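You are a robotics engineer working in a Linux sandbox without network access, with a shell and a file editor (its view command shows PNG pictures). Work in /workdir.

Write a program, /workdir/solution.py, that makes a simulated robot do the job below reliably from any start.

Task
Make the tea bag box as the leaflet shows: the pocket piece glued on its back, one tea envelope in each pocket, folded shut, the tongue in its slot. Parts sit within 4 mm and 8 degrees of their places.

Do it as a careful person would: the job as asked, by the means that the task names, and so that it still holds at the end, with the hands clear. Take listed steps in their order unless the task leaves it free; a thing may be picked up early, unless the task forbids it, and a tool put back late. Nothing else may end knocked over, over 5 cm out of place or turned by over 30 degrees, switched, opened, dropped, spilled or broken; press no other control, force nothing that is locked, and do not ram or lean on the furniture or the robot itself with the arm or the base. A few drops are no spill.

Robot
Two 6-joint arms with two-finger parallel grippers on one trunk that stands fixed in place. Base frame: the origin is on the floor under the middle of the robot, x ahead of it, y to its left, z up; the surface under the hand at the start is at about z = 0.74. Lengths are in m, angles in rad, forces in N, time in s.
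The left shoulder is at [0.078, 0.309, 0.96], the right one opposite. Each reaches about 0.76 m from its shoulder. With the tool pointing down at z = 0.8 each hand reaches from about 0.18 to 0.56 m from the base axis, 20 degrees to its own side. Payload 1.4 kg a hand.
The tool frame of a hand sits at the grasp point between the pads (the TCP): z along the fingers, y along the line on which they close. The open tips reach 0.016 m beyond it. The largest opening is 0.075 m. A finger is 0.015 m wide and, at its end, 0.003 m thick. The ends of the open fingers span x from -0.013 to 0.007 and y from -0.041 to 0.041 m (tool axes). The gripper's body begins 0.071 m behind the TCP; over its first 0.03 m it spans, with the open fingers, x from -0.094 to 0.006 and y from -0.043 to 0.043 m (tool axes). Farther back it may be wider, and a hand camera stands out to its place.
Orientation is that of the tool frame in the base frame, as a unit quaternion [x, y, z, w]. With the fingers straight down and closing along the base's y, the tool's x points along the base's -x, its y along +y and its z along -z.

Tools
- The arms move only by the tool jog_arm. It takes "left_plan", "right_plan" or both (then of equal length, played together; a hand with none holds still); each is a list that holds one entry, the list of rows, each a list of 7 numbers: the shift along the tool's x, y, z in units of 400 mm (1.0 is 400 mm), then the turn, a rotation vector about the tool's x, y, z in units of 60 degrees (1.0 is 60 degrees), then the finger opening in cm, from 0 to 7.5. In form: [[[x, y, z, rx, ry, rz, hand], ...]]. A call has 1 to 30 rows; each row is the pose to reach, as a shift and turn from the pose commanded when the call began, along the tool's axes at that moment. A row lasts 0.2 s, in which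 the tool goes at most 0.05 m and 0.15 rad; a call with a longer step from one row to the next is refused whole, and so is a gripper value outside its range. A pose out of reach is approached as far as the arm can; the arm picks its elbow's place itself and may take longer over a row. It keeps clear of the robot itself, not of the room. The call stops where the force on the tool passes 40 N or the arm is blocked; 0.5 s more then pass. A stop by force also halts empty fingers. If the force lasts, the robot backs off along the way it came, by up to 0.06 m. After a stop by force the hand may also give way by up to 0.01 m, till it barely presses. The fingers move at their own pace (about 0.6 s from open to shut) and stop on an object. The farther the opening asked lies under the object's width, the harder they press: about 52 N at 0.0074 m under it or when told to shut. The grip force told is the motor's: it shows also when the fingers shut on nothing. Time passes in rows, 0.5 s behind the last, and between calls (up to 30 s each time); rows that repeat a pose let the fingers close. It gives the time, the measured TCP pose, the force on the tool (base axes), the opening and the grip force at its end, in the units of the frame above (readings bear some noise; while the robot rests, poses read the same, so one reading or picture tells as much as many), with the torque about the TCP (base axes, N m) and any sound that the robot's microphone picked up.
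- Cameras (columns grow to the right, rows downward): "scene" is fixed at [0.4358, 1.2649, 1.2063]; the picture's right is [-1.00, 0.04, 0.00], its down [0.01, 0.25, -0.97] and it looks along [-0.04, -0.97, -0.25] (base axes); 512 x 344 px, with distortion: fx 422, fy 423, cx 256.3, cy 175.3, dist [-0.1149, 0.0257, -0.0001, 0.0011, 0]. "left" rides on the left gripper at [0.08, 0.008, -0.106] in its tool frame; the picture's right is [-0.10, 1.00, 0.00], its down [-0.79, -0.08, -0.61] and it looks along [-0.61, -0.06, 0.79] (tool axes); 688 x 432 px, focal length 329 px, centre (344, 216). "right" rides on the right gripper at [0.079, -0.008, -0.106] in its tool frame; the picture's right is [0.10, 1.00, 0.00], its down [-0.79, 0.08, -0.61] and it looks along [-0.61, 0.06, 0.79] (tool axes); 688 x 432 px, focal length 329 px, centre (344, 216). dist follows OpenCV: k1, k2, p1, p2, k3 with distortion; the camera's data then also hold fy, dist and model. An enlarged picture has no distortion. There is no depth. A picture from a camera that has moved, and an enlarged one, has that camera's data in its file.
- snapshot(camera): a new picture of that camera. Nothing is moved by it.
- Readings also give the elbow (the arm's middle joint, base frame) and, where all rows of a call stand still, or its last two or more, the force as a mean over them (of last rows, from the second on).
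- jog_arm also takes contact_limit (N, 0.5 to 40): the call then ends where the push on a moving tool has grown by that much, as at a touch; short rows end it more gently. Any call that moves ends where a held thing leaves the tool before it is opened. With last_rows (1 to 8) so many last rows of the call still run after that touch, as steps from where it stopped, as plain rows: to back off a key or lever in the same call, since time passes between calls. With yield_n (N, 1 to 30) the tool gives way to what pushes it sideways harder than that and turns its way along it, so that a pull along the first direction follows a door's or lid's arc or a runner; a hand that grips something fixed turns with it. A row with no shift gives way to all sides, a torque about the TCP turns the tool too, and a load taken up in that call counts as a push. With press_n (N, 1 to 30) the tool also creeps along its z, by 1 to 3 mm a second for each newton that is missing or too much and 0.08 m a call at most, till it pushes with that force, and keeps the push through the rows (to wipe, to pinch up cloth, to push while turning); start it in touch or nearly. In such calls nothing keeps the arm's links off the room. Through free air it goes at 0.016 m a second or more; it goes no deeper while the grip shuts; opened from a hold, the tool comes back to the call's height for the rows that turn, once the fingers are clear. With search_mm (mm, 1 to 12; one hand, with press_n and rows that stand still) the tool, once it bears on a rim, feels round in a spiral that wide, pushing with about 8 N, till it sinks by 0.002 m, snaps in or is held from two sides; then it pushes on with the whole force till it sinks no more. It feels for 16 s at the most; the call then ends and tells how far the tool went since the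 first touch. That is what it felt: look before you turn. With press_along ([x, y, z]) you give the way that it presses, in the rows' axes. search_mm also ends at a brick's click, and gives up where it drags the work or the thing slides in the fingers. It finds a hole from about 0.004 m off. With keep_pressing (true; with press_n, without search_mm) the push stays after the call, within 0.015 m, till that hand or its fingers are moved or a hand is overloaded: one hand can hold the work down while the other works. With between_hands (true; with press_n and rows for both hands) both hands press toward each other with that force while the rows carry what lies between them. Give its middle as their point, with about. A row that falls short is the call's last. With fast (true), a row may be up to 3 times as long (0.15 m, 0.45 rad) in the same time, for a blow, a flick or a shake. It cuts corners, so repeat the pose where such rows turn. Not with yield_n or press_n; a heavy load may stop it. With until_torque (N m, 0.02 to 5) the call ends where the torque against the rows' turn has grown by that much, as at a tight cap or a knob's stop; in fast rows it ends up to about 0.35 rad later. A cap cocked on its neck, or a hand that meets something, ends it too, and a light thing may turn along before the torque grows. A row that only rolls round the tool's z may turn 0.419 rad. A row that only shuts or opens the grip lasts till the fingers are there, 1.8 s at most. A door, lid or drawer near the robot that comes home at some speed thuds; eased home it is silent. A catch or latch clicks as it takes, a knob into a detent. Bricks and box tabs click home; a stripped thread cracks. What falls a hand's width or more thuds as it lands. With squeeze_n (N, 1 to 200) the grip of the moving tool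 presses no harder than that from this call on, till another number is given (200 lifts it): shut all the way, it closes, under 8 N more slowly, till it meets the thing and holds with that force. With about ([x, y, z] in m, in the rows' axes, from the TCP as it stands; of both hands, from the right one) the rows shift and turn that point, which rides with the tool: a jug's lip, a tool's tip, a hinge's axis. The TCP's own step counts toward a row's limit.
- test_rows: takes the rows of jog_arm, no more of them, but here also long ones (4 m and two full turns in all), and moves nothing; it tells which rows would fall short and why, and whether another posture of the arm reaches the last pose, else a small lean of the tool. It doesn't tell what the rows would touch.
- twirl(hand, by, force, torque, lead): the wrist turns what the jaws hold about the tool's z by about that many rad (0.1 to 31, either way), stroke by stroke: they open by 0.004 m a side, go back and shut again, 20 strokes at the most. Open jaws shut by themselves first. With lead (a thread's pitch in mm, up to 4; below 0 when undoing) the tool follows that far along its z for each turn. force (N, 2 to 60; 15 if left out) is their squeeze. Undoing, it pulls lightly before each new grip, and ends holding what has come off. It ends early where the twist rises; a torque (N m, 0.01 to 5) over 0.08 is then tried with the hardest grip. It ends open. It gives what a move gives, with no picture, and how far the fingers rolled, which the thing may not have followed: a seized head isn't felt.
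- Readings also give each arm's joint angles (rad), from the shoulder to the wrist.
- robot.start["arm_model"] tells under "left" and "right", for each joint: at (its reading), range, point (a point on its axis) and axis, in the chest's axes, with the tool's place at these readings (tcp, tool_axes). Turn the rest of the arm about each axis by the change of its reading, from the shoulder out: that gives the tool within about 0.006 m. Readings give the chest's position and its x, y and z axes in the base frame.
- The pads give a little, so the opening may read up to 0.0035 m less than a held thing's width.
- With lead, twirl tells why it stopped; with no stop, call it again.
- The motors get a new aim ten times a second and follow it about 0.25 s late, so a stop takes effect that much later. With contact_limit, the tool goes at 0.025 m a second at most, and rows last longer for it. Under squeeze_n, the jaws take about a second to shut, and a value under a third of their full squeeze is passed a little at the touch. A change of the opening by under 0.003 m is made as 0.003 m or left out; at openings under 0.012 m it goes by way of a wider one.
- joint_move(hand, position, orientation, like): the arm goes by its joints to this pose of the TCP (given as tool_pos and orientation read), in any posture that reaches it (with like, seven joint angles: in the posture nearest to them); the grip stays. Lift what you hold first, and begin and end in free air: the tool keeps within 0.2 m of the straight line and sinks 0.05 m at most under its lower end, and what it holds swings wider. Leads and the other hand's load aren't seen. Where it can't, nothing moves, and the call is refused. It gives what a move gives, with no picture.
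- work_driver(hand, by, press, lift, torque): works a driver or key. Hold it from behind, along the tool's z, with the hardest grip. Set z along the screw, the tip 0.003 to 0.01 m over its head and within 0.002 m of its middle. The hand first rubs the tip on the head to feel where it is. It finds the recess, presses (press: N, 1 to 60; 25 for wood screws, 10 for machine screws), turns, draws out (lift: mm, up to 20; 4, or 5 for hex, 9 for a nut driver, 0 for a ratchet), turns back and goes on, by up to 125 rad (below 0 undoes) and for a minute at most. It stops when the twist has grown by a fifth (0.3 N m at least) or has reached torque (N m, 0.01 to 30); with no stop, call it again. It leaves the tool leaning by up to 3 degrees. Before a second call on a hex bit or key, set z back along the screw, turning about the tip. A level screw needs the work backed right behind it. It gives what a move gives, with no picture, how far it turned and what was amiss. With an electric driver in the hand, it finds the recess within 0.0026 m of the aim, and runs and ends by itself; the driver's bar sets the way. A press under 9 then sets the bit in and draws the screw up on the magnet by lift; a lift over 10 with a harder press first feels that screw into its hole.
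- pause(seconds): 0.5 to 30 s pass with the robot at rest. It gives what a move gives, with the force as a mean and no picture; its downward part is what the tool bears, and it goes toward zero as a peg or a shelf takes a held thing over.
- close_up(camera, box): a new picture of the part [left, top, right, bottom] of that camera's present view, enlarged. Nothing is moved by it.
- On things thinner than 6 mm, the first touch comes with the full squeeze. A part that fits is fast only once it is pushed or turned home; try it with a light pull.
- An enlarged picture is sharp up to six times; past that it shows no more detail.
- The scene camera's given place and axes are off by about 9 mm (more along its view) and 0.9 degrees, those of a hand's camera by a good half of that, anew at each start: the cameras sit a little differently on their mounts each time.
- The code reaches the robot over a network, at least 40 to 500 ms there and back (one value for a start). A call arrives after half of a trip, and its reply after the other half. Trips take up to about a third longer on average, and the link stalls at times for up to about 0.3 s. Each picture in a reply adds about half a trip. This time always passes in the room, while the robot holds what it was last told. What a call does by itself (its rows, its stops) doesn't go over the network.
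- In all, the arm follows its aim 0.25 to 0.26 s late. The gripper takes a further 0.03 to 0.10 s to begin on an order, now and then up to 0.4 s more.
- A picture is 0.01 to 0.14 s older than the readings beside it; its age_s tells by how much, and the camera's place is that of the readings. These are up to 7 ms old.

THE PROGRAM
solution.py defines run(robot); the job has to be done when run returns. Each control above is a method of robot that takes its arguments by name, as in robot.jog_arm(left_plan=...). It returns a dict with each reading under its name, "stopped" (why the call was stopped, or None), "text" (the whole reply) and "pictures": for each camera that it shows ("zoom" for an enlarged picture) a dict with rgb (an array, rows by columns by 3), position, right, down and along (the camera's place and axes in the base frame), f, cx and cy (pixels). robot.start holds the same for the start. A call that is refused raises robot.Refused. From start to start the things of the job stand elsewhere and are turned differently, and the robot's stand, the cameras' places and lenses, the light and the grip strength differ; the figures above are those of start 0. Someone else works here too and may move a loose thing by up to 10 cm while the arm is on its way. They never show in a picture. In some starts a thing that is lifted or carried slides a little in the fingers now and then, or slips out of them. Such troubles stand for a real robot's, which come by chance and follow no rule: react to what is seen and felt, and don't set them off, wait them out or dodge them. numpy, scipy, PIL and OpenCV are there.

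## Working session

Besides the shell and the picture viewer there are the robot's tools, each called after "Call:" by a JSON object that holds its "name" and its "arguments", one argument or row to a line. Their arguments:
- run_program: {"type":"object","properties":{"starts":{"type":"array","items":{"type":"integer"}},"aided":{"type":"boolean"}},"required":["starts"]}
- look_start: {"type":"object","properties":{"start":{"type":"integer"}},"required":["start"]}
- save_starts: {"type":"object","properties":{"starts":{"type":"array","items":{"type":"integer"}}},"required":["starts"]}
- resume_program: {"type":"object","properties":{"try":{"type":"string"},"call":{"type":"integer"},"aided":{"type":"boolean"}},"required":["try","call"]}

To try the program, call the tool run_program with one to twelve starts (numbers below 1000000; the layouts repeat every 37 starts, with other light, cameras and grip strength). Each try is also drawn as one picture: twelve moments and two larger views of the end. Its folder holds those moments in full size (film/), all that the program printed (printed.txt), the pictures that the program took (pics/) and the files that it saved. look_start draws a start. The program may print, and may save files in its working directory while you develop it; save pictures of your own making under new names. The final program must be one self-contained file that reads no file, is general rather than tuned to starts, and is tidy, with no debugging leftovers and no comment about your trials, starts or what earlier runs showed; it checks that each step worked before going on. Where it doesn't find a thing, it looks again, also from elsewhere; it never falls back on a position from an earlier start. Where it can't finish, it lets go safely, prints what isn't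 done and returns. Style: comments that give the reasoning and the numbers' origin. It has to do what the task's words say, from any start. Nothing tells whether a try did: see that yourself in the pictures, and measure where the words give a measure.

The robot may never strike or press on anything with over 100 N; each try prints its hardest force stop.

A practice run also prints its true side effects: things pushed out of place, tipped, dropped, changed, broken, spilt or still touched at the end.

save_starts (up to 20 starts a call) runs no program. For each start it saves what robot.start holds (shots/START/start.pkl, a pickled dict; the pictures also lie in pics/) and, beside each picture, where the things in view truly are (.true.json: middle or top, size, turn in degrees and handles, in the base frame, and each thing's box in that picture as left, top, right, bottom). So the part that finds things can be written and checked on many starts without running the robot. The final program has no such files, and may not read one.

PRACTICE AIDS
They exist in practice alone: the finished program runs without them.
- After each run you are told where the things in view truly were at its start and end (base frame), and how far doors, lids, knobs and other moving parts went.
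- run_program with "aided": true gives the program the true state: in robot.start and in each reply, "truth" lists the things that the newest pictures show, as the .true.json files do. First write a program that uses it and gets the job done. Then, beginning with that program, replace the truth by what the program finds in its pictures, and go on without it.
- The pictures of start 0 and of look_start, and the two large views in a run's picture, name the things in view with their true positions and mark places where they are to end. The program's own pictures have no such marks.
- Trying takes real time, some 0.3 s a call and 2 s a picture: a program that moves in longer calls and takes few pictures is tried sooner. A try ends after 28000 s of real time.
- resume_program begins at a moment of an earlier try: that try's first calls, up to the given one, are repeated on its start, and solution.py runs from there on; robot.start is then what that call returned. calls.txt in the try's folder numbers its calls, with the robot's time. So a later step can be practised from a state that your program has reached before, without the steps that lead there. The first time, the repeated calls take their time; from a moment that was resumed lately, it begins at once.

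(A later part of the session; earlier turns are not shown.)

```bash
cd /workdir && cat src/a_geom.py src/b_shapes.py src/c_eyes.py
```

```text
import copy
import time

import cv2
import numpy as np
from scipy.ndimage import gaussian_filter1d, map_coordinates
from scipy.optimize import least_squares
from scipy.spatial.transform import Rotation

MM = 0.001
X, Y, Z = np.eye(3)


def vec(*mm):
    """A vector in metres from millimetres."""
    return np.array(mm, float) * MM


def unit(v):
    return np.asarray(v, float) / np.linalg.norm(v)


def turn(v):
    """The rotation matrix of a rotation vector (Rodrigues)."""
    return cv2.Rodrigues(np.asarray(v, float))[0]


def about(axis, degrees):
    return turn(unit(axis) * np.radians(degrees))


def rotvec(R):
    return Rotation.from_matrix(R).as_rotvec()


def wrap(degrees):
    return (degrees + 180.0) % 360.0 - 180.0


def heading(v):
    return np.degrees(np.arctan2(v[1], v[0]))


class Pose:
    """A rigid placement. pose @ pose chains them, pose @ points maps points."""

    def __init__(self, p=(0, 0, 0), R=None):
        self.p = np.array(p, float)
        self.R = np.eye(3) if R is None else np.array(R, float)

    def __matmul__(self, other):
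        if isinstance(other, Pose):
            return Pose(self.R @ other.p + self.p, self.R @ other.R)
        return np.asarray(other) @ self.R.T + self.p

    def inv(self):
        return Pose(-self.R.T @ self.p, self.R.T)

    def shifted(self, d):
        return Pose(self.p + d, self.R)

    def nudged(self, x):
        """Shifted by x[:3] and turned by x[3:] about its own origin, both in the outer axes."""
        return Pose(self.p + x[:3], turn(x[3:6]) @ self.R)

    def minus(self, other):
        return np.r_[self.p - other.p, rotvec(self.R @ other.R.T)]

    @property
    def yaw(self):
        return heading(self.R[:, 0])

    def __repr__(self):
        return f"({np.round(self.p / MM, 1)} mm, {np.round(np.degrees(rotvec(self.R)), 1)} deg)"


def pointing(yaw, pitch=0.0, roll=0.0):
    """Tool axes: fingers down and the camera behind them for one who faces along yaw; pitch
    swings the fingertips forward, roll swings them to the left."""
    return about(Z, yaw) @ about(Y, -pitch) @ about(X, roll) @ np.diag([-1.0, 1.0, -1.0])


class Chain:
    """An arm's kinematics, from robot.start["arm_model"]. The third of its seven joints is fixed."""
    MOVING = [0, 1, 3, 4, 5, 6]

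    def __init__(self, start, hand):
        model = start["arm_model"][hand]
        chest = Pose(start["chest position"], np.array(start["chest axes"]).T)
        self.at = np.array(model["at"])[self.MOVING]
        self.limits = np.array(model["range"])[self.MOVING]
        self.points = chest @ np.array(model["point"])[self.MOVING]
        self.axes = np.array([unit(chest.R @ model["axis"][j]) for j in self.MOVING])
        u, _, vt = np.linalg.svd(np.array(model["tool_axes"]).T)
        self.tool = chest @ Pose(model["tcp"], u @ vt)
        # With the elbow and the wrist's yaw at a right angle and all else at zero, the upper arm
        # stands up and the hand points ahead: the link lengths for the inverse are read off there.
        tool, points, axes = self.forward([0, 0, np.pi / 2, 0, np.pi / 2, 0], True)
        self.base = points[0]
        self.signs = np.sign([axes[0, 2], axes[4, 2], axes[5, 0]])
        wrist = np.array([points[4, 0], self.base[1], points[3, 2]])
        self.wrist_in_tool = tool.inv() @ wrist
        self.shoulder = np.array([points[1, 0] - self.base[0], points[1, 2]])
        self.upper = points[2, 2] - points[1, 2]
        fore = points[3] - points[2]
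        self.fore, self.fore_bend = np.hypot(fore[0], fore[2]), np.arctan2(fore[2], fore[0])
        self.hand = wrist[0] - points[3, 0]

    def forward(self, q, with_joints=False):
        link, points, axes = Pose(), [], []
        for point, axis, angle in zip(self.points, self.axes, np.asarray(q) - self.at):
            points.append(link @ point)
            axes.append(link.R @ axis)
            R = turn(axis * angle)
            link = link @ Pose(point - R @ point, R)
        tool = link @ self.tool
        return (tool, np.array(points), np.array(axes)) if with_joints else tool

    def inverse(self, pose):
        """Joint angles (elbow up) and the least room that is left to a joint's limit or to the
        stretched arm, in rad; below zero the pose is out of reach."""
        wrist = pose @ self.wrist_in_tool - self.base
        swing = np.arctan2(wrist[1], wrist[0])
        R = turn(Z * -swing) @ pose.R
        dip, yaw = np.arctan2(-R[2, 2], R[0, 2]), np.arcsin(np.clip(R[1, 2], -1, 1))
        rest = (turn(Y * dip) @ turn(Z * yaw)).T @ R
        roll = np.arctan2(rest[2, 1], rest[1, 1])
        ahead = np.hypot(wrist[0], wrist[1]) - self.hand * np.cos(dip) - self.shoulder[0]
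        up = wrist[2] + self.base[2] + self.hand * np.sin(dip) - self.shoulder[1]
        cos = (ahead ** 2 + up ** 2 - self.upper ** 2 - self.fore ** 2) / (2 * self.upper * self.fore)
        bend = np.arccos(np.clip(cos, -1, 1))
        lean = np.arctan2(ahead, up) - np.arctan2(self.fore * np.sin(bend), self.upper + self.fore * np.cos(bend))
        elbow = bend + self.fore_bend
        q = np.array([swing * self.signs[0], lean, elbow, dip + np.pi / 2 - lean - elbow,
                      np.pi / 2 + yaw * self.signs[1], roll * self.signs[2]])
        stretch = bend - 0.25 if cos < 1 else -0.25 - (cos - 1) * 3
        return q, min(np.min(q - self.limits[:, 0]), np.min(self.limits[:, 1] - q), stretch)


# ------------------------------------------------------------------------------------------------
# The things of the job. All sizes are in mm, measured on the parts with the hand cameras.
#
# The box's frame lies on the inside of the back panel, in its middle: u (x) runs along the blank
# toward the front panel, v (y) across it, w (z) up. The pocket piece has the same frame when it is
# in its place. An envelope's frame is in its middle, with x toward the edge that goes in first.
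# ------------------------------------------------------------------------------------------------
TABLE = 0.74
CARD = 1.5
LEDGES = ((-7.5, 0.8), (-7.5, 10.1), (-1.5, 19.0))    # u where each pocket's floor begins, w of it
MOUTHS = (-7.5, -1.5, 4.7)                            # u where each pocket's roof begins
ROOFS = (9.7, 18.6, 27.4)                             # and its w
ORDER = ("green", "yellow", "purple")                 # the leaflet's steps 3 to 5, lowest pocket first


class Shape:
    """A thing as a set of flat faces; points are in metres."""

    def __init__(self, faces):
        self.points = np.concatenate(faces) * MM
        self.faces = np.split(np.arange(len(self.points)), np.cumsum([len(f) for f in faces])[:-1])
        self.edges = np.concatenate([np.c_[f, np.roll(f, -1)] for f in self.faces])


def prism(outline, low, high):
    """The faces of a plane outline drawn up from one height to another."""
    a, b = (np.c_[outline, np.full(len(outline), h)] for h in (low, high))
    return [a, b] + [np.array([a[i - 1], a[i], b[i], b[i - 1]]) for i in range(len(a))]


def oblong(u0, u1, v):
    return np.array([(u0, -v), (u1, -v), (u1, v), (u0, v)], float)


def piece_faces():
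    """A plate, two pleated side walls, the end wall and three dividers with stepped mouths."""
    faces = prism(oblong(-44.5, 44.5, 39), 0, 0.8)
    pleats = [(34.5 if i % 2 else 31.5, 1.2 + 4.3 * i) for i in range(9)]
    for side in (1, -1):
        for (v0, w0), (v1, w1) in zip(pleats, pleats[1:]):
            faces.append([(-29.4, side * v0, w0), (44, side * v0, w0), (44, side * v1, w1), (-29.4, side * v1, w1)])
    faces.append([(44.3, -33, 0.8), (44.3, 33, 0.8), (44.3, 33, 35.6), (44.3, -33, 35.6)])
    return faces + [np.c_[oblong(u, 44, 32), np.full(4, w)] for u, w in zip(MOUTHS, ROOFS)]


def round_faces(profile, sides=20):
    """A turned body from its (radius, height) profile."""
    ring = np.array([(np.cos(a), np.sin(a)) for a in np.arange(sides) * 2 * np.pi / sides])
    rings = [np.c_[ring * r, np.full(sides, h)] for r, h in profile]
    return [rings[0], rings[-1]] + [np.array([a[i - 1], a[i], b[i], b[i - 1]])
                                    for a, b in zip(rings, rings[1:]) for i in range(sides)]


# The blank's creases: u of each and the way (+u or -u) in which its wing runs on.
BOTTOM, FRONT, TOP, FLAP, TONGUE = range(5)
CREASES = ((46, 1), (84, 1), (-46, -1), (-86, -1), (-116, -1))
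FRONT_END, TONGUE_END, SLOT = 173, -124, 145.5
FLAT, SHUT = np.zeros(5), np.full(5, 90.0)
PANELS = (oblong(-46, 46, 40), oblong(46, 84, 40), oblong(84, FRONT_END, 40), oblong(-86, -46, 40),
          np.array([(-86, -40), (-86, 40), (-110, 40), (-116, 34), (-116, -34), (-110, -40)], float),
          np.array([(-116, -13.5), (-116, 13.5), (-121, 13.5), (-124, 10.5), (-124, -10.5), (-121, -13.5)]))


def panel_frames(angles):
    """For the back and the panel behind each crease: where a point of the flat blank goes to."""
    frames = [Pose()]
    for k, ((u, way), angle) in enumerate(zip(CREASES, angles)):
        axis, R = vec(u, 0, -CARD / 2), about(Y, -way * angle)
        frames.append(frames[0 if k in (BOTTOM, TOP) else -1] @ Pose(axis - R @ axis, R))
    return frames


class Box(Shape):
    """The blank, with or without the pocket piece; folded() gives its points at some angles."""

    def __init__(self, with_piece):
        parts = [prism(panel, -CARD, 0) for panel in PANELS]
        if with_piece:
            parts[0] += piece_faces()
        super().__init__(sum(parts, []))
        self.panel = np.concatenate([np.full(sum(map(len, part)), k) for k, part in enumerate(parts)])

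    def folded(self, angles):
        points = self.points.copy()
        for k, frame in enumerate(panel_frames(angles)):
            points[self.panel == k] = frame @ self.points[self.panel == k]
        return points


BLANK, BOX = Box(False), Box(True)
PIECE = Shape(piece_faces())
# An envelope is 68 x 56 x 5 with rounded edges: two slabs stand for the rounding.
ENVELOPE = Shape(prism(oblong(-34, 34, 28), -1, 1) + prism(oblong(-33, 33, 27), -2.5, 2.5))
RACKED = Shape(prism(oblong(-34, 16, 28), -1, 1) + prism(oblong(-33, 16, 27), -2.5, 2.5))   # above the rack's bars
# The shut front's marks, from the slot's middle: the slot and the white oval that is printed beyond it.
SLIT = Shape([np.c_[oblong(-2, 2, 15.5), np.zeros(4)]])
OVAL = Shape([[(36.6 + 21.2 * np.cos(a), 24.2 * np.sin(a), 0) for a in np.radians(range(0, 360, 10))]])
# The flap's white print, from the middle of the tongue's crease.
PRINT = Shape([[(-27, -37, 0), (-7, -37, 0), (-3, -33, 0), (-3, 33, 0), (-7, 37, 0), (-27, 37, 0)]])
BOARD = Shape(prism(oblong(-150, 150, 60), 0, 8))
# The bottle's frame is at its nozzle; the holder hides all under 30 mm.
HOLSTERED = Shape(round_faces([(15, 32), (15, 102), (13, 106), (9, 108)]))
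BOTTLE = Shape(round_faces([(13, 30.5), (14.9, 32.5), (14.9, 102), (13, 106), (9, 108)]))
NOZZLE = Shape(round_faces([(0.8, 0), (3, 21.8), (8, 21.9), (8, 25)]))
BAND = Shape(round_faces([(14.9, 83.1), (14.9, 94)])[9:17])         # the green band's side toward -x
HOLE = Shape(round_faces([(9.3, 29.9), (9.3, 30)]))                 # the holder's, in the same frame


def finger_points(side, opening):
    """Corners of a finger in the tool's frame: a plate that thickens and widens away from its tip."""
    return np.array([(x, side * (opening / MM / 2 + y), z) for x, z, thick in
                     ((7, 16, 3), (-13, 16, 3), (7, -24, 13), (7, -56, 24), (-94, -56, 24))
                     for y in (0, thick)]) * MM


HAND_BODY = np.array([(x, y, z) for x in (-94, 7) for y in (-50, 50) for z in (-63, -101)]) * MM
TIP = vec(-3, 0, 16)            # the middle of the fingers' ends,
TOE, HEEL = vec(7, 0, 16), vec(-13, 0, 16)      # their corner on the camera's side, and the other
# The corner of each fingertip that the hand's camera sees topmost, from the finger's inner face.
APEX = vec(5.0, 1.7, 16.0)


# ------------------------------------------------------------------------------------------------
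# Seeing. Each thing is told from the table by a ratio of colours, which shadows and exposure leave
# alone, and is located by fitting its model's outline to the edges of that ratio.
# ------------------------------------------------------------------------------------------------
# A colour is log(R/G), log(B/G) and -log(G), less the table's. In the first two, card lies near
# (0.14, 0.23) and up to (0.6, 0.1) in its own shade, the envelopes near (-0.6, -0.1), (0, -0.6) and
# (0.1, 0.7), and white near (-0.3, 0.3). For each tint: weights that give 1 about halfway from the
# table, and bounds on the first two.
TINTS = {"card": ((3.7, 3.7, 0), (-0.03, -1), (2, 0.45)), "green": ((-3, 0, 0), (-2, -0.45), (0, 0.15)),
         "yellow": ((0, -3.3, 0), (-0.3, -2), (0.2, 0)), "purple": ((0, 2.4, 0), (-0.08, 0.47), (0.45, 2)),
         "white": ((-2.7, 2.7, 0), (-2, 0.1), (-0.1, 1)), "pale": ((-1.2, 5.5, 0), (-2, 0.1), (0, 1)),
         "dark": ((0, 0, 1.1), (-2, -2), (2, 2))}


class View:
    """A hand camera's picture with the joint readings and the finger opening that go with it."""

    def __init__(self, arm, picture):
        self.arm, self.q, self.opening = arm, arm.joints_in(picture), arm.width
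        self.rgb = np.asarray(picture["rgb"])
        # Pixel centres are whole numbers here; the camera's data count from the picture's corner.
        self.f, self.centre = picture["f"], np.array([picture["cx"], picture["cy"]]) - 0.5
        self.hidden = np.zeros(self.rgb.shape[:2], np.uint8)
        for part in (finger_points(1, self.opening), finger_points(-1, self.opening), HAND_BODY):
            self.hide(part, arm.mount(), 2)
        smooth = cv2.GaussianBlur(self.rgb.astype(np.float32), (0, 0), 0.7) + 8
        logs = np.log(np.dstack([smooth[..., ::2], np.ones_like(self.hidden)]) / smooth[..., 1:2])
        # The table is what lies near (0.28, -0.34).
        wood = logs[(np.abs(logs[..., :2] - (0.32, -0.36)) < (0.12, 0.15)).all(2) & (self.hidden == 0)]
        self.colours = logs - (np.median(wood, 0) if len(wood) > 5000 else np.float32((0.28, -0.34, -4.8)))
        # The same differences without the logarithm: where two colours blur, these mix evenly.
        self.linear = (np.exp(self.colours) - 1) * smooth[..., 1:2]
        self.colours *= 1 + np.clip(smooth[..., 1:2] - 125, 0, 60) / 100        # bright parts are paler

    @property
    def camera(self):
        return self.arm.camera(self.q)

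    def hide(self, points, camera=None, margin=0):
        """Leave out what lies behind the convex body with these corners, and a margin (px) round it."""
        camera = camera or self.camera
        points = points[(camera.inv() @ points)[:, 2] > 0.005]
        if len(points) > 2:
            corners = np.clip(self.pixels(points, camera), -3000, 3000).astype(np.int32)
            cv2.fillConvexPoly(self.hidden, cv2.convexHull(corners), 1)
            cv2.polylines(self.hidden, [cv2.convexHull(corners)], True, 1, 2 * margin + 1)

    def pixels(self, points, camera=None):
        d = (camera or self.camera).inv() @ points
        return self.centre + self.f * d[..., :2] / np.maximum(d[..., 2:], 0.002)

    def rays(self, pixels):
        d = (np.asarray(pixels, float) - self.centre) / self.f
        return np.concatenate([d, np.ones_like(d[..., :1])], -1) @ self.camera.R.T

    def on_level(self, pixels, z):
        """Where the lines of sight through these pixels meet a height."""
        rays, eye = self.rays(pixels), self.camera.p
        return eye + rays * (z - eye[2]) / np.minimum(rays[..., 2:], -0.02)

    def tint(self, colour):
        return self.colours @ np.float32(TINTS[colour][0])

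    def mask(self, colour):
        _, low, high = TINTS[colour]
        within = ((self.colours[..., :2] > low) & (self.colours[..., :2] < high)).all(2)
        within &= (self.rgb.max(2) > 25) | (colour == "dark")
        return ((self.tint(colour) > 1) & within & (self.hidden == 0)).astype(np.uint8)

    def shown(self, points, camera=None):
        """The share of these points that the picture shows, or would show from another place."""
        return np.mean(sample(self.hidden, self.pixels(points, camera), 1) == 0)

    def silhouette(self, shape, points, camera=None, scale=1.0):
        corners = (np.clip(self.pixels(points, camera), -3000, 3000) + 0.5) * scale - 0.5
        corners = np.round(corners * 16).astype(np.int32)
        image = np.zeros([round(n * scale) for n in self.hidden.shape], np.uint8)
        for face in shape.faces:
            cv2.fillConvexPoly(image, corners[face], 1, cv2.LINE_8, 4)
        return image

    def outline(self, shape, points, camera):
        """Samples of the model's outline, every 3 px: the edges' ends, the share of the way between
        them, the pixels and the outward normals."""
        ends = shape.edges[np.all((camera.inv() @ points)[shape.edges, 2] > 0.02, axis=1)]
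        a, b = self.pixels(points, camera)[ends].transpose(1, 0, 2)
        length = np.linalg.norm(b - a, axis=1)
        counts = np.clip(np.round(length / 3), 0, 300).astype(int)
        which = np.repeat(np.arange(len(ends)), counts)
        share = (np.arange(len(which)) - np.repeat(np.cumsum(counts) - counts, counts) + 0.5) / counts[which]
        ends, normals = ends[which], (b - a)[which, ::-1] * (1, -1) / length[which, None]
        pixels = self.pixels(along(points, ends, share), camera)
        keep = sample(self.hidden, pixels, 1) == 0
        ends, share, pixels, normals = ends[keep], share[keep], pixels[keep], normals[keep]
        # Drawn three times as large, the silhouette tells to half a pixel which edges bound it.
        drawn = self.silhouette(shape, points, camera, 3.0)
        left, right = (sample(drawn, (pixels + s * normals + 0.5) * 3 - 0.5, 1) for s in (0.5, -0.5))
        keep = np.nonzero(left != right)[0]
        keep = keep[np.unique(np.round(pixels[keep] / 2.5), axis=0, return_index=True)[1]]
        return ends[keep], share[keep], pixels[keep], normals[keep] * np.where(left[keep] > 0, -1, 1)[:, None]

    def edges(self, colour, pixels, normals, reach):
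        """How far along each normal the colour falls off most steeply; nan where it doesn't."""
        steps = np.arange(-reach - 4, reach + 4.1, 0.5)
        line, rows = pixels[:, None] + steps[:, None] * normals[:, None], np.arange(len(pixels))
        fall, even = (-2 * gaussian_filter1d(map_coordinates(image, [line[..., 1], line[..., 0]], order=1, mode="nearest"),
                                             1.6, axis=1, order=1)
                      for image in (np.minimum(self.tint(colour), 2.2), self.linear @ np.float32(TINTS[colour][0])))
        fall[cv2.dilate(sample(self.hidden, line, 1), np.ones((1, 7), np.uint8)) > 0] = 0
        best = 8 + np.argmax((fall * (1 - 0.5 * (steps / (reach + 3)) ** 2))[:, 8:-8], axis=1)
        found = (fall[rows, best] > 0.15) & (fall[rows, best - 1] > 0) & (fall[rows, best + 1] > 0)
        # In the ratios a dark thing seems a pixel smaller all round; the linear colours put that right.
        best += np.argmax(even[rows[:, None], best[:, None] + np.arange(-3, 4)], axis=1) - 3
        a, b, c = (even[rows, best + k] for k in (-1, 0, 1))
        return np.where(found, steps[best] + np.clip(0.25 * (a - c) / np.minimum(a - 2 * b + c, -1e-9), -0.5, 0.5), np.nan)


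def fingertips(views):
    """The pixels of the two fingers' apexes (left one first) in pictures taken with one opening. They
    are the topmost points of what is dark in nearly all of them, within 22 px of their given place."""
    red = np.percentile([view.rgb[..., 0] for view in views], 70, axis=0).astype(np.float32)
    red, tips = cv2.GaussianBlur(cv2.resize(red, None, fx=4, fy=4, interpolation=cv2.INTER_CUBIC), (0, 0), 2), []
    for side in (-1, 1):
        guess = views[0].pixels(apex(side, views[0].opening), views[0].arm.given_mount)
        x0, y0 = np.round(4 * (guess - (34, 40))).astype(int)
        patch = red[y0:y0 + 4 * 86, x0:x0 + 4 * 68]
        dark, light = np.percentile(patch, 2), np.median(patch[:40])
        _, labels, stats, _ = cv2.connectedComponentsWithStats((patch < (dark + light) / 2).astype(np.uint8))
        rooted = [k for k in np.unique(labels[-1]) if k]
        if light < 1.5 * dark or not rooted:
            raise Trouble("the fingertips are not to be made out")
        rows, columns = np.nonzero(labels == max(rooted, key=lambda k: stats[k, cv2.CC_STAT_AREA]))
        top, middle = rows.min(), columns[rows < rows.min() + 6].mean()
        tips.append((np.array([x0 + middle, y0 + top - 0.5]) + 0.5) / 4 - 0.5)
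    return np.array(tips)


def apex(side, opening):
    return APEX * (1, side, 1) + Y * side * opening / 2


def along(points, ends, share):
    return points[ends[:, 0]] * (1 - share[:, None]) + points[ends[:, 1]] * share[:, None]


def sample(image, pixels, outside):
    """The image at the nearest pixels."""
    x, y = np.round(pixels).astype(int).T
    inside = (x >= 0) & (y >= 0) & (x < image.shape[1]) & (y < image.shape[0])
    values = np.where(inside, image[np.clip(y, 0, image.shape[0] - 1), np.clip(x, 0, image.shape[1] - 1)], outside)
    return np.ascontiguousarray(values.T.astype(image.dtype))


def fit(sights, spread, reaches, extra=None, x=None):
    """Fit parameters x (zero at first, with these standard deviations) to outlines in pictures.
    sights lists (view, shape, colour, place), where place(x) gives the shape's points and the
    camera. Edges are sought within each reach (px) in turn. extra(x) may add more residuals.
    Returns x and, for each sight, the share of its outline that has an edge within 1.5 px."""
    spread = np.asarray(spread, float)
    x = np.zeros(len(spread)) if x is None else x
    for reach in reaches:
        matches, totals = [], []
        for view, shape, colour, place in sights:
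            ends, share, pixels, normals = view.outline(shape, *place(x))
            offset = view.edges(colour, pixels, normals, reach) if len(ends) else np.zeros(0)
            ok = np.isfinite(offset)
            matches.append((ends[ok], share[ok], pixels[ok] + normals[ok] * offset[ok, None], normals[ok]))
            totals.append(len(ends))

        def misses(x):
            result = []
            for (view, _, _, place), (ends, share, found, normals) in zip(sights, matches):
                points, camera = place(x)
                result.append(np.sum((view.pixels(along(points, ends, share), camera) - found) * normals, 1))
            return result

        def residuals(x):
            return np.concatenate(misses(x) + [x / spread] + ([extra(x)] if extra else []))

        count, r = sum(len(m[0]) for m in matches), residuals(x)
        slopes = np.array([(residuals(x + step) - r) * 100 for step in np.diag(spread / 100)]).T
        # Least squares on the linear model, reweighted so that stray edges lose their say.
        change, weights = np.zeros(len(x)), np.ones(len(r))
        for scale in np.geomspace(reach, max(0.5, reach / 8), 6):
            weights[:count] = 1 / np.sqrt(1 + ((r + slopes @ change)[:count] / scale) ** 2) / max(1, reach / 4)
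            change = np.linalg.lstsq(slopes * weights[:, None], -r * weights, rcond=None)[0]
        x = x + change * spread
    return x, np.array([np.sum(np.abs(m) < 1.5) / max(total, 25) for m, total in zip(misses(x), totals)])


FINE, ROUGH = (5, 3, 2), (18, 12, 8, 5, 3, 2)
# What is left open for a thing on the table: the arm's own error in height and tilt is small.
ON_TABLE = (0.02, 0.02, 0.0008, 0.005, 0.005, 0.3)
UNMOVED = (0.002, 0.002, 0.0015, 0.005, 0.005, 0.03)
ROUGHLY_ON_TABLE = (0.03, 0.03, 0.004, 0.02, 0.02, 0.3)


def locate(views, shape, colour, pose, spread=ON_TABLE, reaches=ROUGH, points=None):
    """The pose of a rigid thing near the given one, and the share of its outline that fits."""
    points = shape.points if points is None else points
    sights = [(v, shape, colour, lambda x, camera=v.camera: (pose.nudged(x) @ points, camera)) for v in views]
    x, shares = fit(sights, spread, reaches)
    return pose.nudged(x), shares.max()


def locate_box(views, pose, angles, spread, slack, reaches=ROUGH):
    """The same for the box, with the angles of its creases, which may be off by about slack (degrees)."""
    sights = [(v, BOX, "card", lambda x, camera=v.camera: (pose.nudged(x) @ BOX.folded(angles + x[6:]), camera)) for v in views]
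    x, shares = fit(sights, np.r_[spread, slack * np.ones(5)], reaches)
    return pose.nudged(x), angles + x[6:], shares.max()


def locate_held(view, marks, held):
    """The same for a thing in the view's own hand, in the tool's frame; marks lists (shape, its points,
    colour). Between the pads it can slide along x and z and turn about y: such changes are tried."""
    camera, best = view.arm.mount(), (0.0, held)
    for dx, dz, dr in [(0, 0, 0), (0, 0.012, 0), (0.012, 0, 0), (-0.012, 0, 0), (0, 0, 0.3), (0, 0, -0.3), (0, 0, 0.6), (0, 0, -0.6)]:
        start = Pose(TIP + (dx, 0, dz), turn(Y * dr)) @ Pose(-TIP) @ held
        sights = [(view, shape, colour, lambda x, points=points: (Pose().nudged(x) @ start @ points, camera))
                  for shape, points, colour in marks]
        x, shares = fit(sights, (0.005, 0.001, 0.005, 0.01, 0.1, 0.01), ROUGH)
        pose, score = Pose().nudged(x) @ start, shares.mean()
        if marks[0][0] is ENVELOPE:         # its label's edge can pass for its own: its colour must not run on
            drawn = cv2.dilate(view.silhouette(ENVELOPE, pose @ ENVELOPE.points, camera), np.ones((5, 5), np.uint8)) > 0
            labels = cv2.connectedComponents(view.mask(marks[0][2]))[1]
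            blob = np.isin(labels, labels[drawn]) & (labels > 0)
            score -= 2 * np.sum(blob & ~drawn) / max(blob.sum(), 1)
        best = max(best, (score - 0.05 * (best[0] > 0), pose), key=lambda entry: entry[0])
        if best[0] > 0.75:
            break
    return best[1], best[0]


def unmoved(before, view, region):
    """Whether the fine shading inside a region matches best at the same height in both pictures."""
    logs = [np.log(v.rgb[..., 0].astype(np.float32) + 8) for v in (before, view)]
    a, b = (np.tanh(10 * (cv2.GaussianBlur(g, (0, 0), 1) - cv2.GaussianBlur(g, (0, 0), 3))) for g in logs)
    region = cv2.erode(region & (1 - view.hidden), np.ones((7, 7), np.uint8)) > 0
    match = [np.corrcoef(a[region], np.roll(b, k, 0)[region])[0, 1] for k in range(-8, 9)]
    note("  unmoved", np.argmax(match) - 8, max(match))  # DEV
    return abs(np.argmax(match) - 8) <= 1 and max(match) > 0.5


def search(view, shape, points, mask, stances, turns, allowed):
    """Candidates [(overlap, pose)], best first, for a thing that may be at any allowed place, in one
    of the stances (poses at the right height) and turned in any way. Each blob of the mask is
    compared with the model's silhouette, in a picture of a quarter the size."""
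    camera, scale = view.camera, 0.25
    mask, hidden = (cv2.resize(m.astype(np.float32), None, fx=scale, fy=scale, interpolation=cv2.INTER_AREA) > 0.3
                    for m in (mask, view.hidden))
    count, labels = cv2.connectedComponents(cv2.morphologyEx(mask.astype(np.uint8), cv2.MORPH_CLOSE, np.ones((3, 3), np.uint8)))
    middle, found = (points.min(0) + points.max(0)) / 2, []

    def centre_of(region, z):
        rows, columns = np.nonzero(region)
        return view.on_level((np.array([columns.mean(), rows.mean()]) + 0.5) / scale - 0.5, z)

    for k in range(1, count):
        blob = np.zeros(mask.shape, np.uint8)       # filled, since labels and glue make holes in it
        cv2.fillConvexPoly(blob, cv2.convexHull(cv2.findNonZero((labels == k).astype(np.uint8))), 1)
        blob = (blob > 0) & ~hidden
        for stance in stances if blob.sum() > 15 else []:
            z = (stance @ middle)[2]
            target = centre_of(blob, z)
            for angle in turns if allowed(target) else []:
                pose = Pose(R=about(Z, angle)) @ stance
                pose = pose.shifted(target - pose @ middle)
                for last in [False] * 4 + [True]:
                    drawn = (view.silhouette(shape, pose @ points, camera, scale) > 0) & ~hidden
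                    if not drawn.any():
                        break
                    if last:
                        found.append((np.sum(drawn & (mask | blob)) / np.sum(drawn | blob), pose))
                    else:
                        pose = pose.shifted(target - centre_of(drawn, z))
    return sorted(found, key=lambda entry: -entry[0])
```

```bash
cd /workdir && cat src/d_arm.py src/e_room.py
```

```text
# ------------------------------------------------------------------------------------------------
# The arms. The readings come from the motors, so the true pose is modelled: an offset in each joint,
# a shift and tilt of the arm's foot, a shift and turn of the camera on its mount, a shift of the hand.
# Bench.calibrate finds these numbers; all poses outside this class are true poses.
# ------------------------------------------------------------------------------------------------
class Trouble(Exception):
    """A step has not worked, or cannot be done as things stand."""


ERROR_SPREAD = np.r_[0.01, [0.04] * 5, [0.008] * 3, [0.015] * 2, [0.005] * 3, [0.008] * 3, 0.0015, 0.0015, 0.004]
# The joints give under the hand's weight, by so many rad for each metre of its lever (measured).
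GIVE = np.array([0, 0.017, 0.014, 0.08, 0.09, 0])
FRICTION = 2.5      # N; in free air the upward force reads up to so much, from the joints' friction
# Balls (x, y, z, radius in mm, tool frame) that cover the hand's body, its motor and its camera.
HAND_BALLS = np.array([(x, y, -82, 27) for x in (-70, -44, -16) for y in (-26, 26)]
                      + [(-44, 0, z, 36) for z in (-115, -145, -175)]
                      + [(80, 0, -106, 25), (50, 0, -116, 14), (20, 0, -124, 14)]) * MM

FINGER_BALLS = np.array([(x, 0.8 * r, z, r) for x, z, r in (
    (-3, 11, 4), (-3, -5, 8), (-22, -8, 8), (-5, -30, 12), (-42, -30, 12), (-5, -50, 14), (-75, -52, 14))]) * MM


class Arm:
    clicks = 0      # how many have been heard

    def __init__(self, robot, hand):
        self.robot, self.hand, self.chain = robot, hand, Chain(robot.start, hand)
        self.error = np.zeros(len(ERROR_SPREAD))
        self.note(robot.start)
        self.given_mount = self.chain.forward(self.q).inv() @ self.camera_in(robot.start["pictures"][hand])
        self.command = self.q           # the joint angles of the pose last commanded
        self.trim = np.zeros(6)         # what has to be commanded on top to arrive, in the joints
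        self.goal = self.pose
        self.opening = 7.5 if self.width > 0.07 else 100 * self.width       # as commanded, cm
        self.load = np.zeros((0, 3))    # points of the held thing, in the tool's frame

    def note(self, reply):
        read = Pose(reply[self.hand + "_tool_pos"], Rotation.from_quat(reply[self.hand + "_orientation"]).as_matrix())
        self.q = self.chain.inverse(read)[0]
        self.width, self.squeeze = reply[self.hand + "_width"], reply[self.hand + "_gripper_force"]
        self.force = np.array(reply[self.hand + "_force"])

    @staticmethod
    def camera_in(picture):
        u, _, vt = np.linalg.svd(np.array([picture["right"], picture["down"], picture["along"]]).T)
        return Pose(picture["position"], u @ vt)

    def joints_in(self, picture):
        return self.chain.inverse(self.camera_in(picture) @ self.given_mount.inv())[0]

    def offsets(self, q, error):
        """True minus read joint angles."""
        tool, points, axes = self.chain.forward(q, True)
        lever = tool @ vec(-35, 0, -95) - points
        return error[:6] + GIVE * (lever[:, 0] * axes[:, 1] - lever[:, 1] * axes[:, 0])

    def foot(self, error):
        R = turn(np.r_[error[9:11], 0])
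        return Pose(self.chain.base - R @ self.chain.base + error[6:9], R)

    def tool(self, q, error=None):
        error = self.error if error is None else error
        return self.foot(error) @ self.chain.forward(q + self.offsets(q, error)) @ Pose(error[17:])

    def mount(self, error=None):
        return self.given_mount.nudged((self.error if error is None else error)[11:17])

    def camera(self, q, error=None):
        return self.tool(q, error) @ self.mount(error)

    @property
    def pose(self):
        return self.tool(self.q)

    def joints_for(self, pose):
        """The readings at which the tool truly has this pose."""
        q, room = self.chain.inverse(self.foot(self.error).inv() @ pose @ Pose(-self.error[17:]))
        if room < -0.1 or self.room(pose) < -0.01:
            raise Trouble(f"the {self.hand} hand cannot reach {pose}")
        return q - self.offsets(q, self.error)

    def room(self, pose):
        """How far (rad) the pose is from the end of the arm's range, whichever way it is read."""
        q, room = self.chain.inverse(self.foot(self.error).inv() @ pose @ Pose(-self.error[17:]))
        q = q - self.error[:6]
        return min(room, np.min(q - self.chain.limits[:, 0]), np.min(self.chain.limits[:, 1] - q))

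    def balls(self, q, opening=None):
        """Balls (x, y, z, radius) at these joint angles: those of the hand's body and the forearm,
        and those of the fingers and their load."""
        tool, points, _ = self.chain.forward(q + self.error[:6], True)
        tool, points = self.foot(self.error) @ tool @ Pose(self.error[17:]), self.foot(self.error) @ points
        half = (self.width if opening is None else opening) / 2
        fingers = np.r_[FINGER_BALLS + (0, half, 0, 0), (FINGER_BALLS + (0, half, 0, 0)) * (1, -1, 1, 1),
                        np.c_[self.load, np.zeros(len(self.load))]]
        links = [(*points[4], 0.042), (*points[3], 0.045)] + [
            (*(points[3] + (points[2] - points[3]) * s), 0.036) for s in (0.25, 0.5, 0.75, 1)]
        return np.r_[np.c_[tool @ HAND_BALLS[:, :3], HAND_BALLS[:, 3]], links], np.c_[tool @ fingers[:, :3], fingers[:, 3]]

    def bulk(self):
        return np.concatenate(self.balls(self.q))

    def play(self, path, **options):
        """Command these joint angles, one a row. False if the call was stopped."""
        for first in range(0, len(path), 30):
            origin, part = self.chain.forward(self.command).inv(), path[first:first + 30]
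            steps = [origin @ self.chain.forward(q) for q in part]
            rows = [[*map(float, step.p / 0.4), *map(float, rotvec(step.R) / np.radians(60)), float(self.opening)]
                    for step in steps]
            reply = self.robot.jog_arm(**{self.hand + "_plan": [rows]}, **options)
            self.note(reply)
            self.clicks += "heard: click" in reply["text"]
            if reply["stopped"]:
                self.command, self.goal = self.q, self.pose
                return False
            self.command = part[-1]
        return True

    def through(self, joints, step=0.03, **options):
        """Pass through these joint readings, in rows of at most step and 0.12 rad (the limit is 0.15)."""
        path, low, high = [self.command], self.chain.limits[:, 0] + 0.005, self.chain.limits[:, 1] - 0.005
        for q in joints:
            a, b = path[-1], np.clip(q + self.trim, low, high)
            poses = [self.chain.forward(a + (b - a) * s) for s in np.linspace(0, 1, 6)]
            moves = np.array([n.minus(p) for p, n in zip(poses, poses[1:])]) * 5
            rows = int(max(np.linalg.norm(moves[:, :3], axis=1).max() / step,
                           np.linalg.norm(moves[:, 3:], axis=1).max() / 0.12)) + 1
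            path += [a + (b - a) * (i + 1) / rows for i in range(rows)]
        self.goal = self.tool(joints[-1])
        return self.play(path[1:], **options)

    def go(self, *poses, step=0.02, **options):
        """Straight lines from the last goal through these poses. False if the call was stopped."""
        joints, at = [], self.goal
        for pose in poses:
            d = pose.minus(at)
            count = int(max(np.linalg.norm(d[:3]) / step, np.linalg.norm(d[3:]) / 0.1) * 1.05) + 1
            joints += [self.joints_for(at.nudged(d * (i + 1) / count)) for i in range(count)]
            at = pose
        done = self.through(joints, step * 1.5, **options)
        if done:
            self.goal = poses[-1]
        return done

    def settle(self, within=0.0005, tries=5):
        """The joints' friction leaves the tool off its goal: add what is missing to the command."""
        goal = self.goal
        for _ in range(tries):
            miss = goal.minus(self.pose)
            if np.linalg.norm(miss[:3]) < within and np.linalg.norm(miss[3:]) < within * 20:
                break
            self.trim = np.clip(self.trim + 0.8 * (self.joints_for(goal) - self.q), -0.025, 0.025)
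            if not self.go(goal):
                break

    def creep(self, *poses, step=0.006, bearing=None):
        """Along straight lines in short calls, each of which makes up for the lag of the one before.
        With bearing (N), the tool slides over what it presses on and keeps about that force on it."""
        if bearing:
            self.trim = self.command - self.joints_for(self.goal)
        for pose in poses:
            start, d = self.goal, pose.minus(self.goal)
            count = int(max(np.linalg.norm(d[:3]) / step, np.linalg.norm(d[3:]) / (10 * step))) + 1
            for i in range(count):
                aim = self.goal
                if bearing:         # the arm gives by about 1 mm for each newton
                    aim = Pose((*aim.p[:2], self.pose.p[2] + np.clip(self.force[2] - bearing, -2, 2) * MM), aim.R)
                self.trim = np.clip(self.trim + 0.5 * (self.joints_for(aim) - self.q), -0.03, 0.03)
                if not self.go(start.nudged(d * (i + 1) / count), step=step / 2):
                    raise Trouble(f"the {self.hand} hand was stopped")

    def press(self, force, reach):
        """Step down until the tool pushes with this force; False if nothing is met within reach.
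        The push lasts until the next move."""
        start = self.pose.p[2]
        while self.force[2] < force + FRICTION and start - self.pose.p[2] < reach and start - self.goal.p[2] < reach + 0.02:
            self.go(self.goal.shifted(Z * -0.0015))
        self.goal = Pose((*self.goal.p[:2], self.pose.p[2]), self.goal.R)
        return self.force[2] >= force + FRICTION

    def fingers(self, cm, **options):
        """Set the opening and wait until the fingers have stopped."""
        self.opening = cm
        for _ in range(8):
            before = self.width
            self.play([self.command] * 2, **options)
            if abs(self.width - cm / 100) < 0.0012 or (abs(self.width - before) < 0.0003 and self.squeeze > 1.5):
                break

    def rest(self):
        """The arm creeps on for a second or so after a move: wait until it stands."""
        for _ in range(6):
            before = self.q
            self.note(self.robot.pause(seconds=0.5))
            if np.abs(self.q - before).max() < 0.002:
                break

    def look(self):
        """A picture; it is older than its readings, so the arm has to be at rest."""
        self.rest()
        return View(self, self.robot.snapshot(camera=self.hand)["pictures"][self.hand])


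# ------------------------------------------------------------------------------------------------
# The room. The robot does not keep clear of it by itself, so each thing is kept as a block.
# ------------------------------------------------------------------------------------------------
def block(pose, points):
    """The block round some points of a frame: (pose of its middle, half sizes)."""
    low, high = np.min(points, 0), np.max(points, 0)
    return pose @ Pose((low + high) / 2), (high - low) / 2


def first_good(options, ease, what):
    """The first option with an ease of 1, or else the best."""
    best = (0.15, None)
    for option in options:
        best = max(best, (ease(option), option), key=lambda entry: entry[0])
        if best[0] >= 1:
            break
    note("  ease", what, best[0])  # DEV
    if best[1] is None:
        raise Trouble(f"no room to {what}")
    return best[1]


class Room:
    def __init__(self, arms):
        self.arms = arms
        # The plate that the arms stand on, as the cameras show it.
        self.blocks = {"plate": block(Pose(), [(-0.3, -0.45, 0.7), (0.16, 0.45, 0.87)])}

    def gap(self, balls, without=(), beside=None):
        """The least distance from these balls to the table, the blocks and another set of balls."""
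        gaps = [] if "table" in without else [balls[:, 2] - TABLE - balls[:, 3]]
        for name, (pose, half) in self.blocks.items():
            if name not in without:
                out = np.abs(pose.inv() @ balls[:, :3]) - half
                gaps.append(np.linalg.norm(np.maximum(out, 0), axis=1) + np.minimum(out.max(1), 0) - balls[:, 3])
        if beside is not None:
            apart = np.linalg.norm(balls[:, None, :3] - beside[:, :3], axis=2) - beside[:, 3]
            gaps.append(apart.min(1) - balls[:, 3])
        return np.min(gaps)

    def other(self, arm):
        return self.arms["left" if arm.hand == "right" else "right"]

    def ease(self, arm, poses, near=(), opening=None, beside=None):
        """How comfortably the arm takes all these poses: 1 stands for 0.1 rad left in every joint
        and 15 mm round the hand, and below 0 a pose is out of reach or touches something. The
        fingers and their load may come close to the things named in near."""
        least = np.inf
        for pose in poses:
            least = min(least, arm.room(pose) / 0.1)
            if least <= 0:
                return least
        for pose in poses:
            body, fingers = arm.balls(arm.joints_for(pose), opening)
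            least = min(least, self.gap(body, (), beside) / 0.015, self.gap(fingers, near, beside) / 0.015)
            if least <= 0:
                break
        return least

    def travel(self, arm, pose, step=0.035):
        """Take the arm by its joints to a pose; it rises at either end as far as it must to keep clear."""
        other = self.other(arm)
        beside, ends = other.bulk(), (arm.joints_for(arm.goal), arm.joints_for(pose))
        opening = max(arm.width, arm.opening / 100)

        def gap(q):
            return self.gap(np.concatenate(arm.balls(q, opening)), beside=beside)

        def raised(q, height):
            """Straight up, and as far back toward the arm's base as its reach asks for."""
            at = arm.tool(q)
            for back in (0, 0.03, 0.06, 0.1, 0.15, 0.2):
                above = at.shifted(Z * height + unit((arm.chain.base - at.p) * (1, 1, 0)) * back)
                if arm.room(above) > 0.02:
                    return [arm.joints_for(above)]
            return [np.clip(q - np.array([0, 3, 0, 0, 0, 0]) * height, *arm.chain.limits.T)]

        wanted, best = min(0.02, gap(ends[0]) - 0.002, gap(ends[1]) - 0.002), (-np.inf, None)
        heights = (0, 0.03, 0.07, 0.12, 0.18)
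        for up, down in sorted(((a, b) for a in heights for b in heights), key=sum):
            way = [ends[0], *(raised(ends[0], up) if up else []), *(raised(ends[1], down) if down else []), ends[1]]
            path = [a + (b - a) * s for a, b in zip(way, way[1:])
                    for s in np.linspace(0, 1, int(np.abs(b - a).max() / 0.06) + 3)]
            # Away from the ends a full 20 mm is asked for, since things may not be quite where they seem.
            tips = np.array([arm.chain.forward(q).p for q in path])
            away = np.minimum(*(np.linalg.norm(tips - tips[k], axis=1) for k in (0, -1)))
            spare = min(gap(q) - min(0.02, wanted + max(0, d - 0.02) / 4) for q, d in zip(path, away))
            best = max(best, (spare, way), key=lambda entry: entry[0])
            if spare >= 0:
                break
        if best[0] < -0.012:
            raise Trouble(f"no clear way for the {arm.hand} hand")
        arm.trim = np.zeros(6)
        if not arm.through(best[1][1:], step):
            raise Trouble(f"the {arm.hand} hand was stopped on its way")
        arm.goal = pose
```

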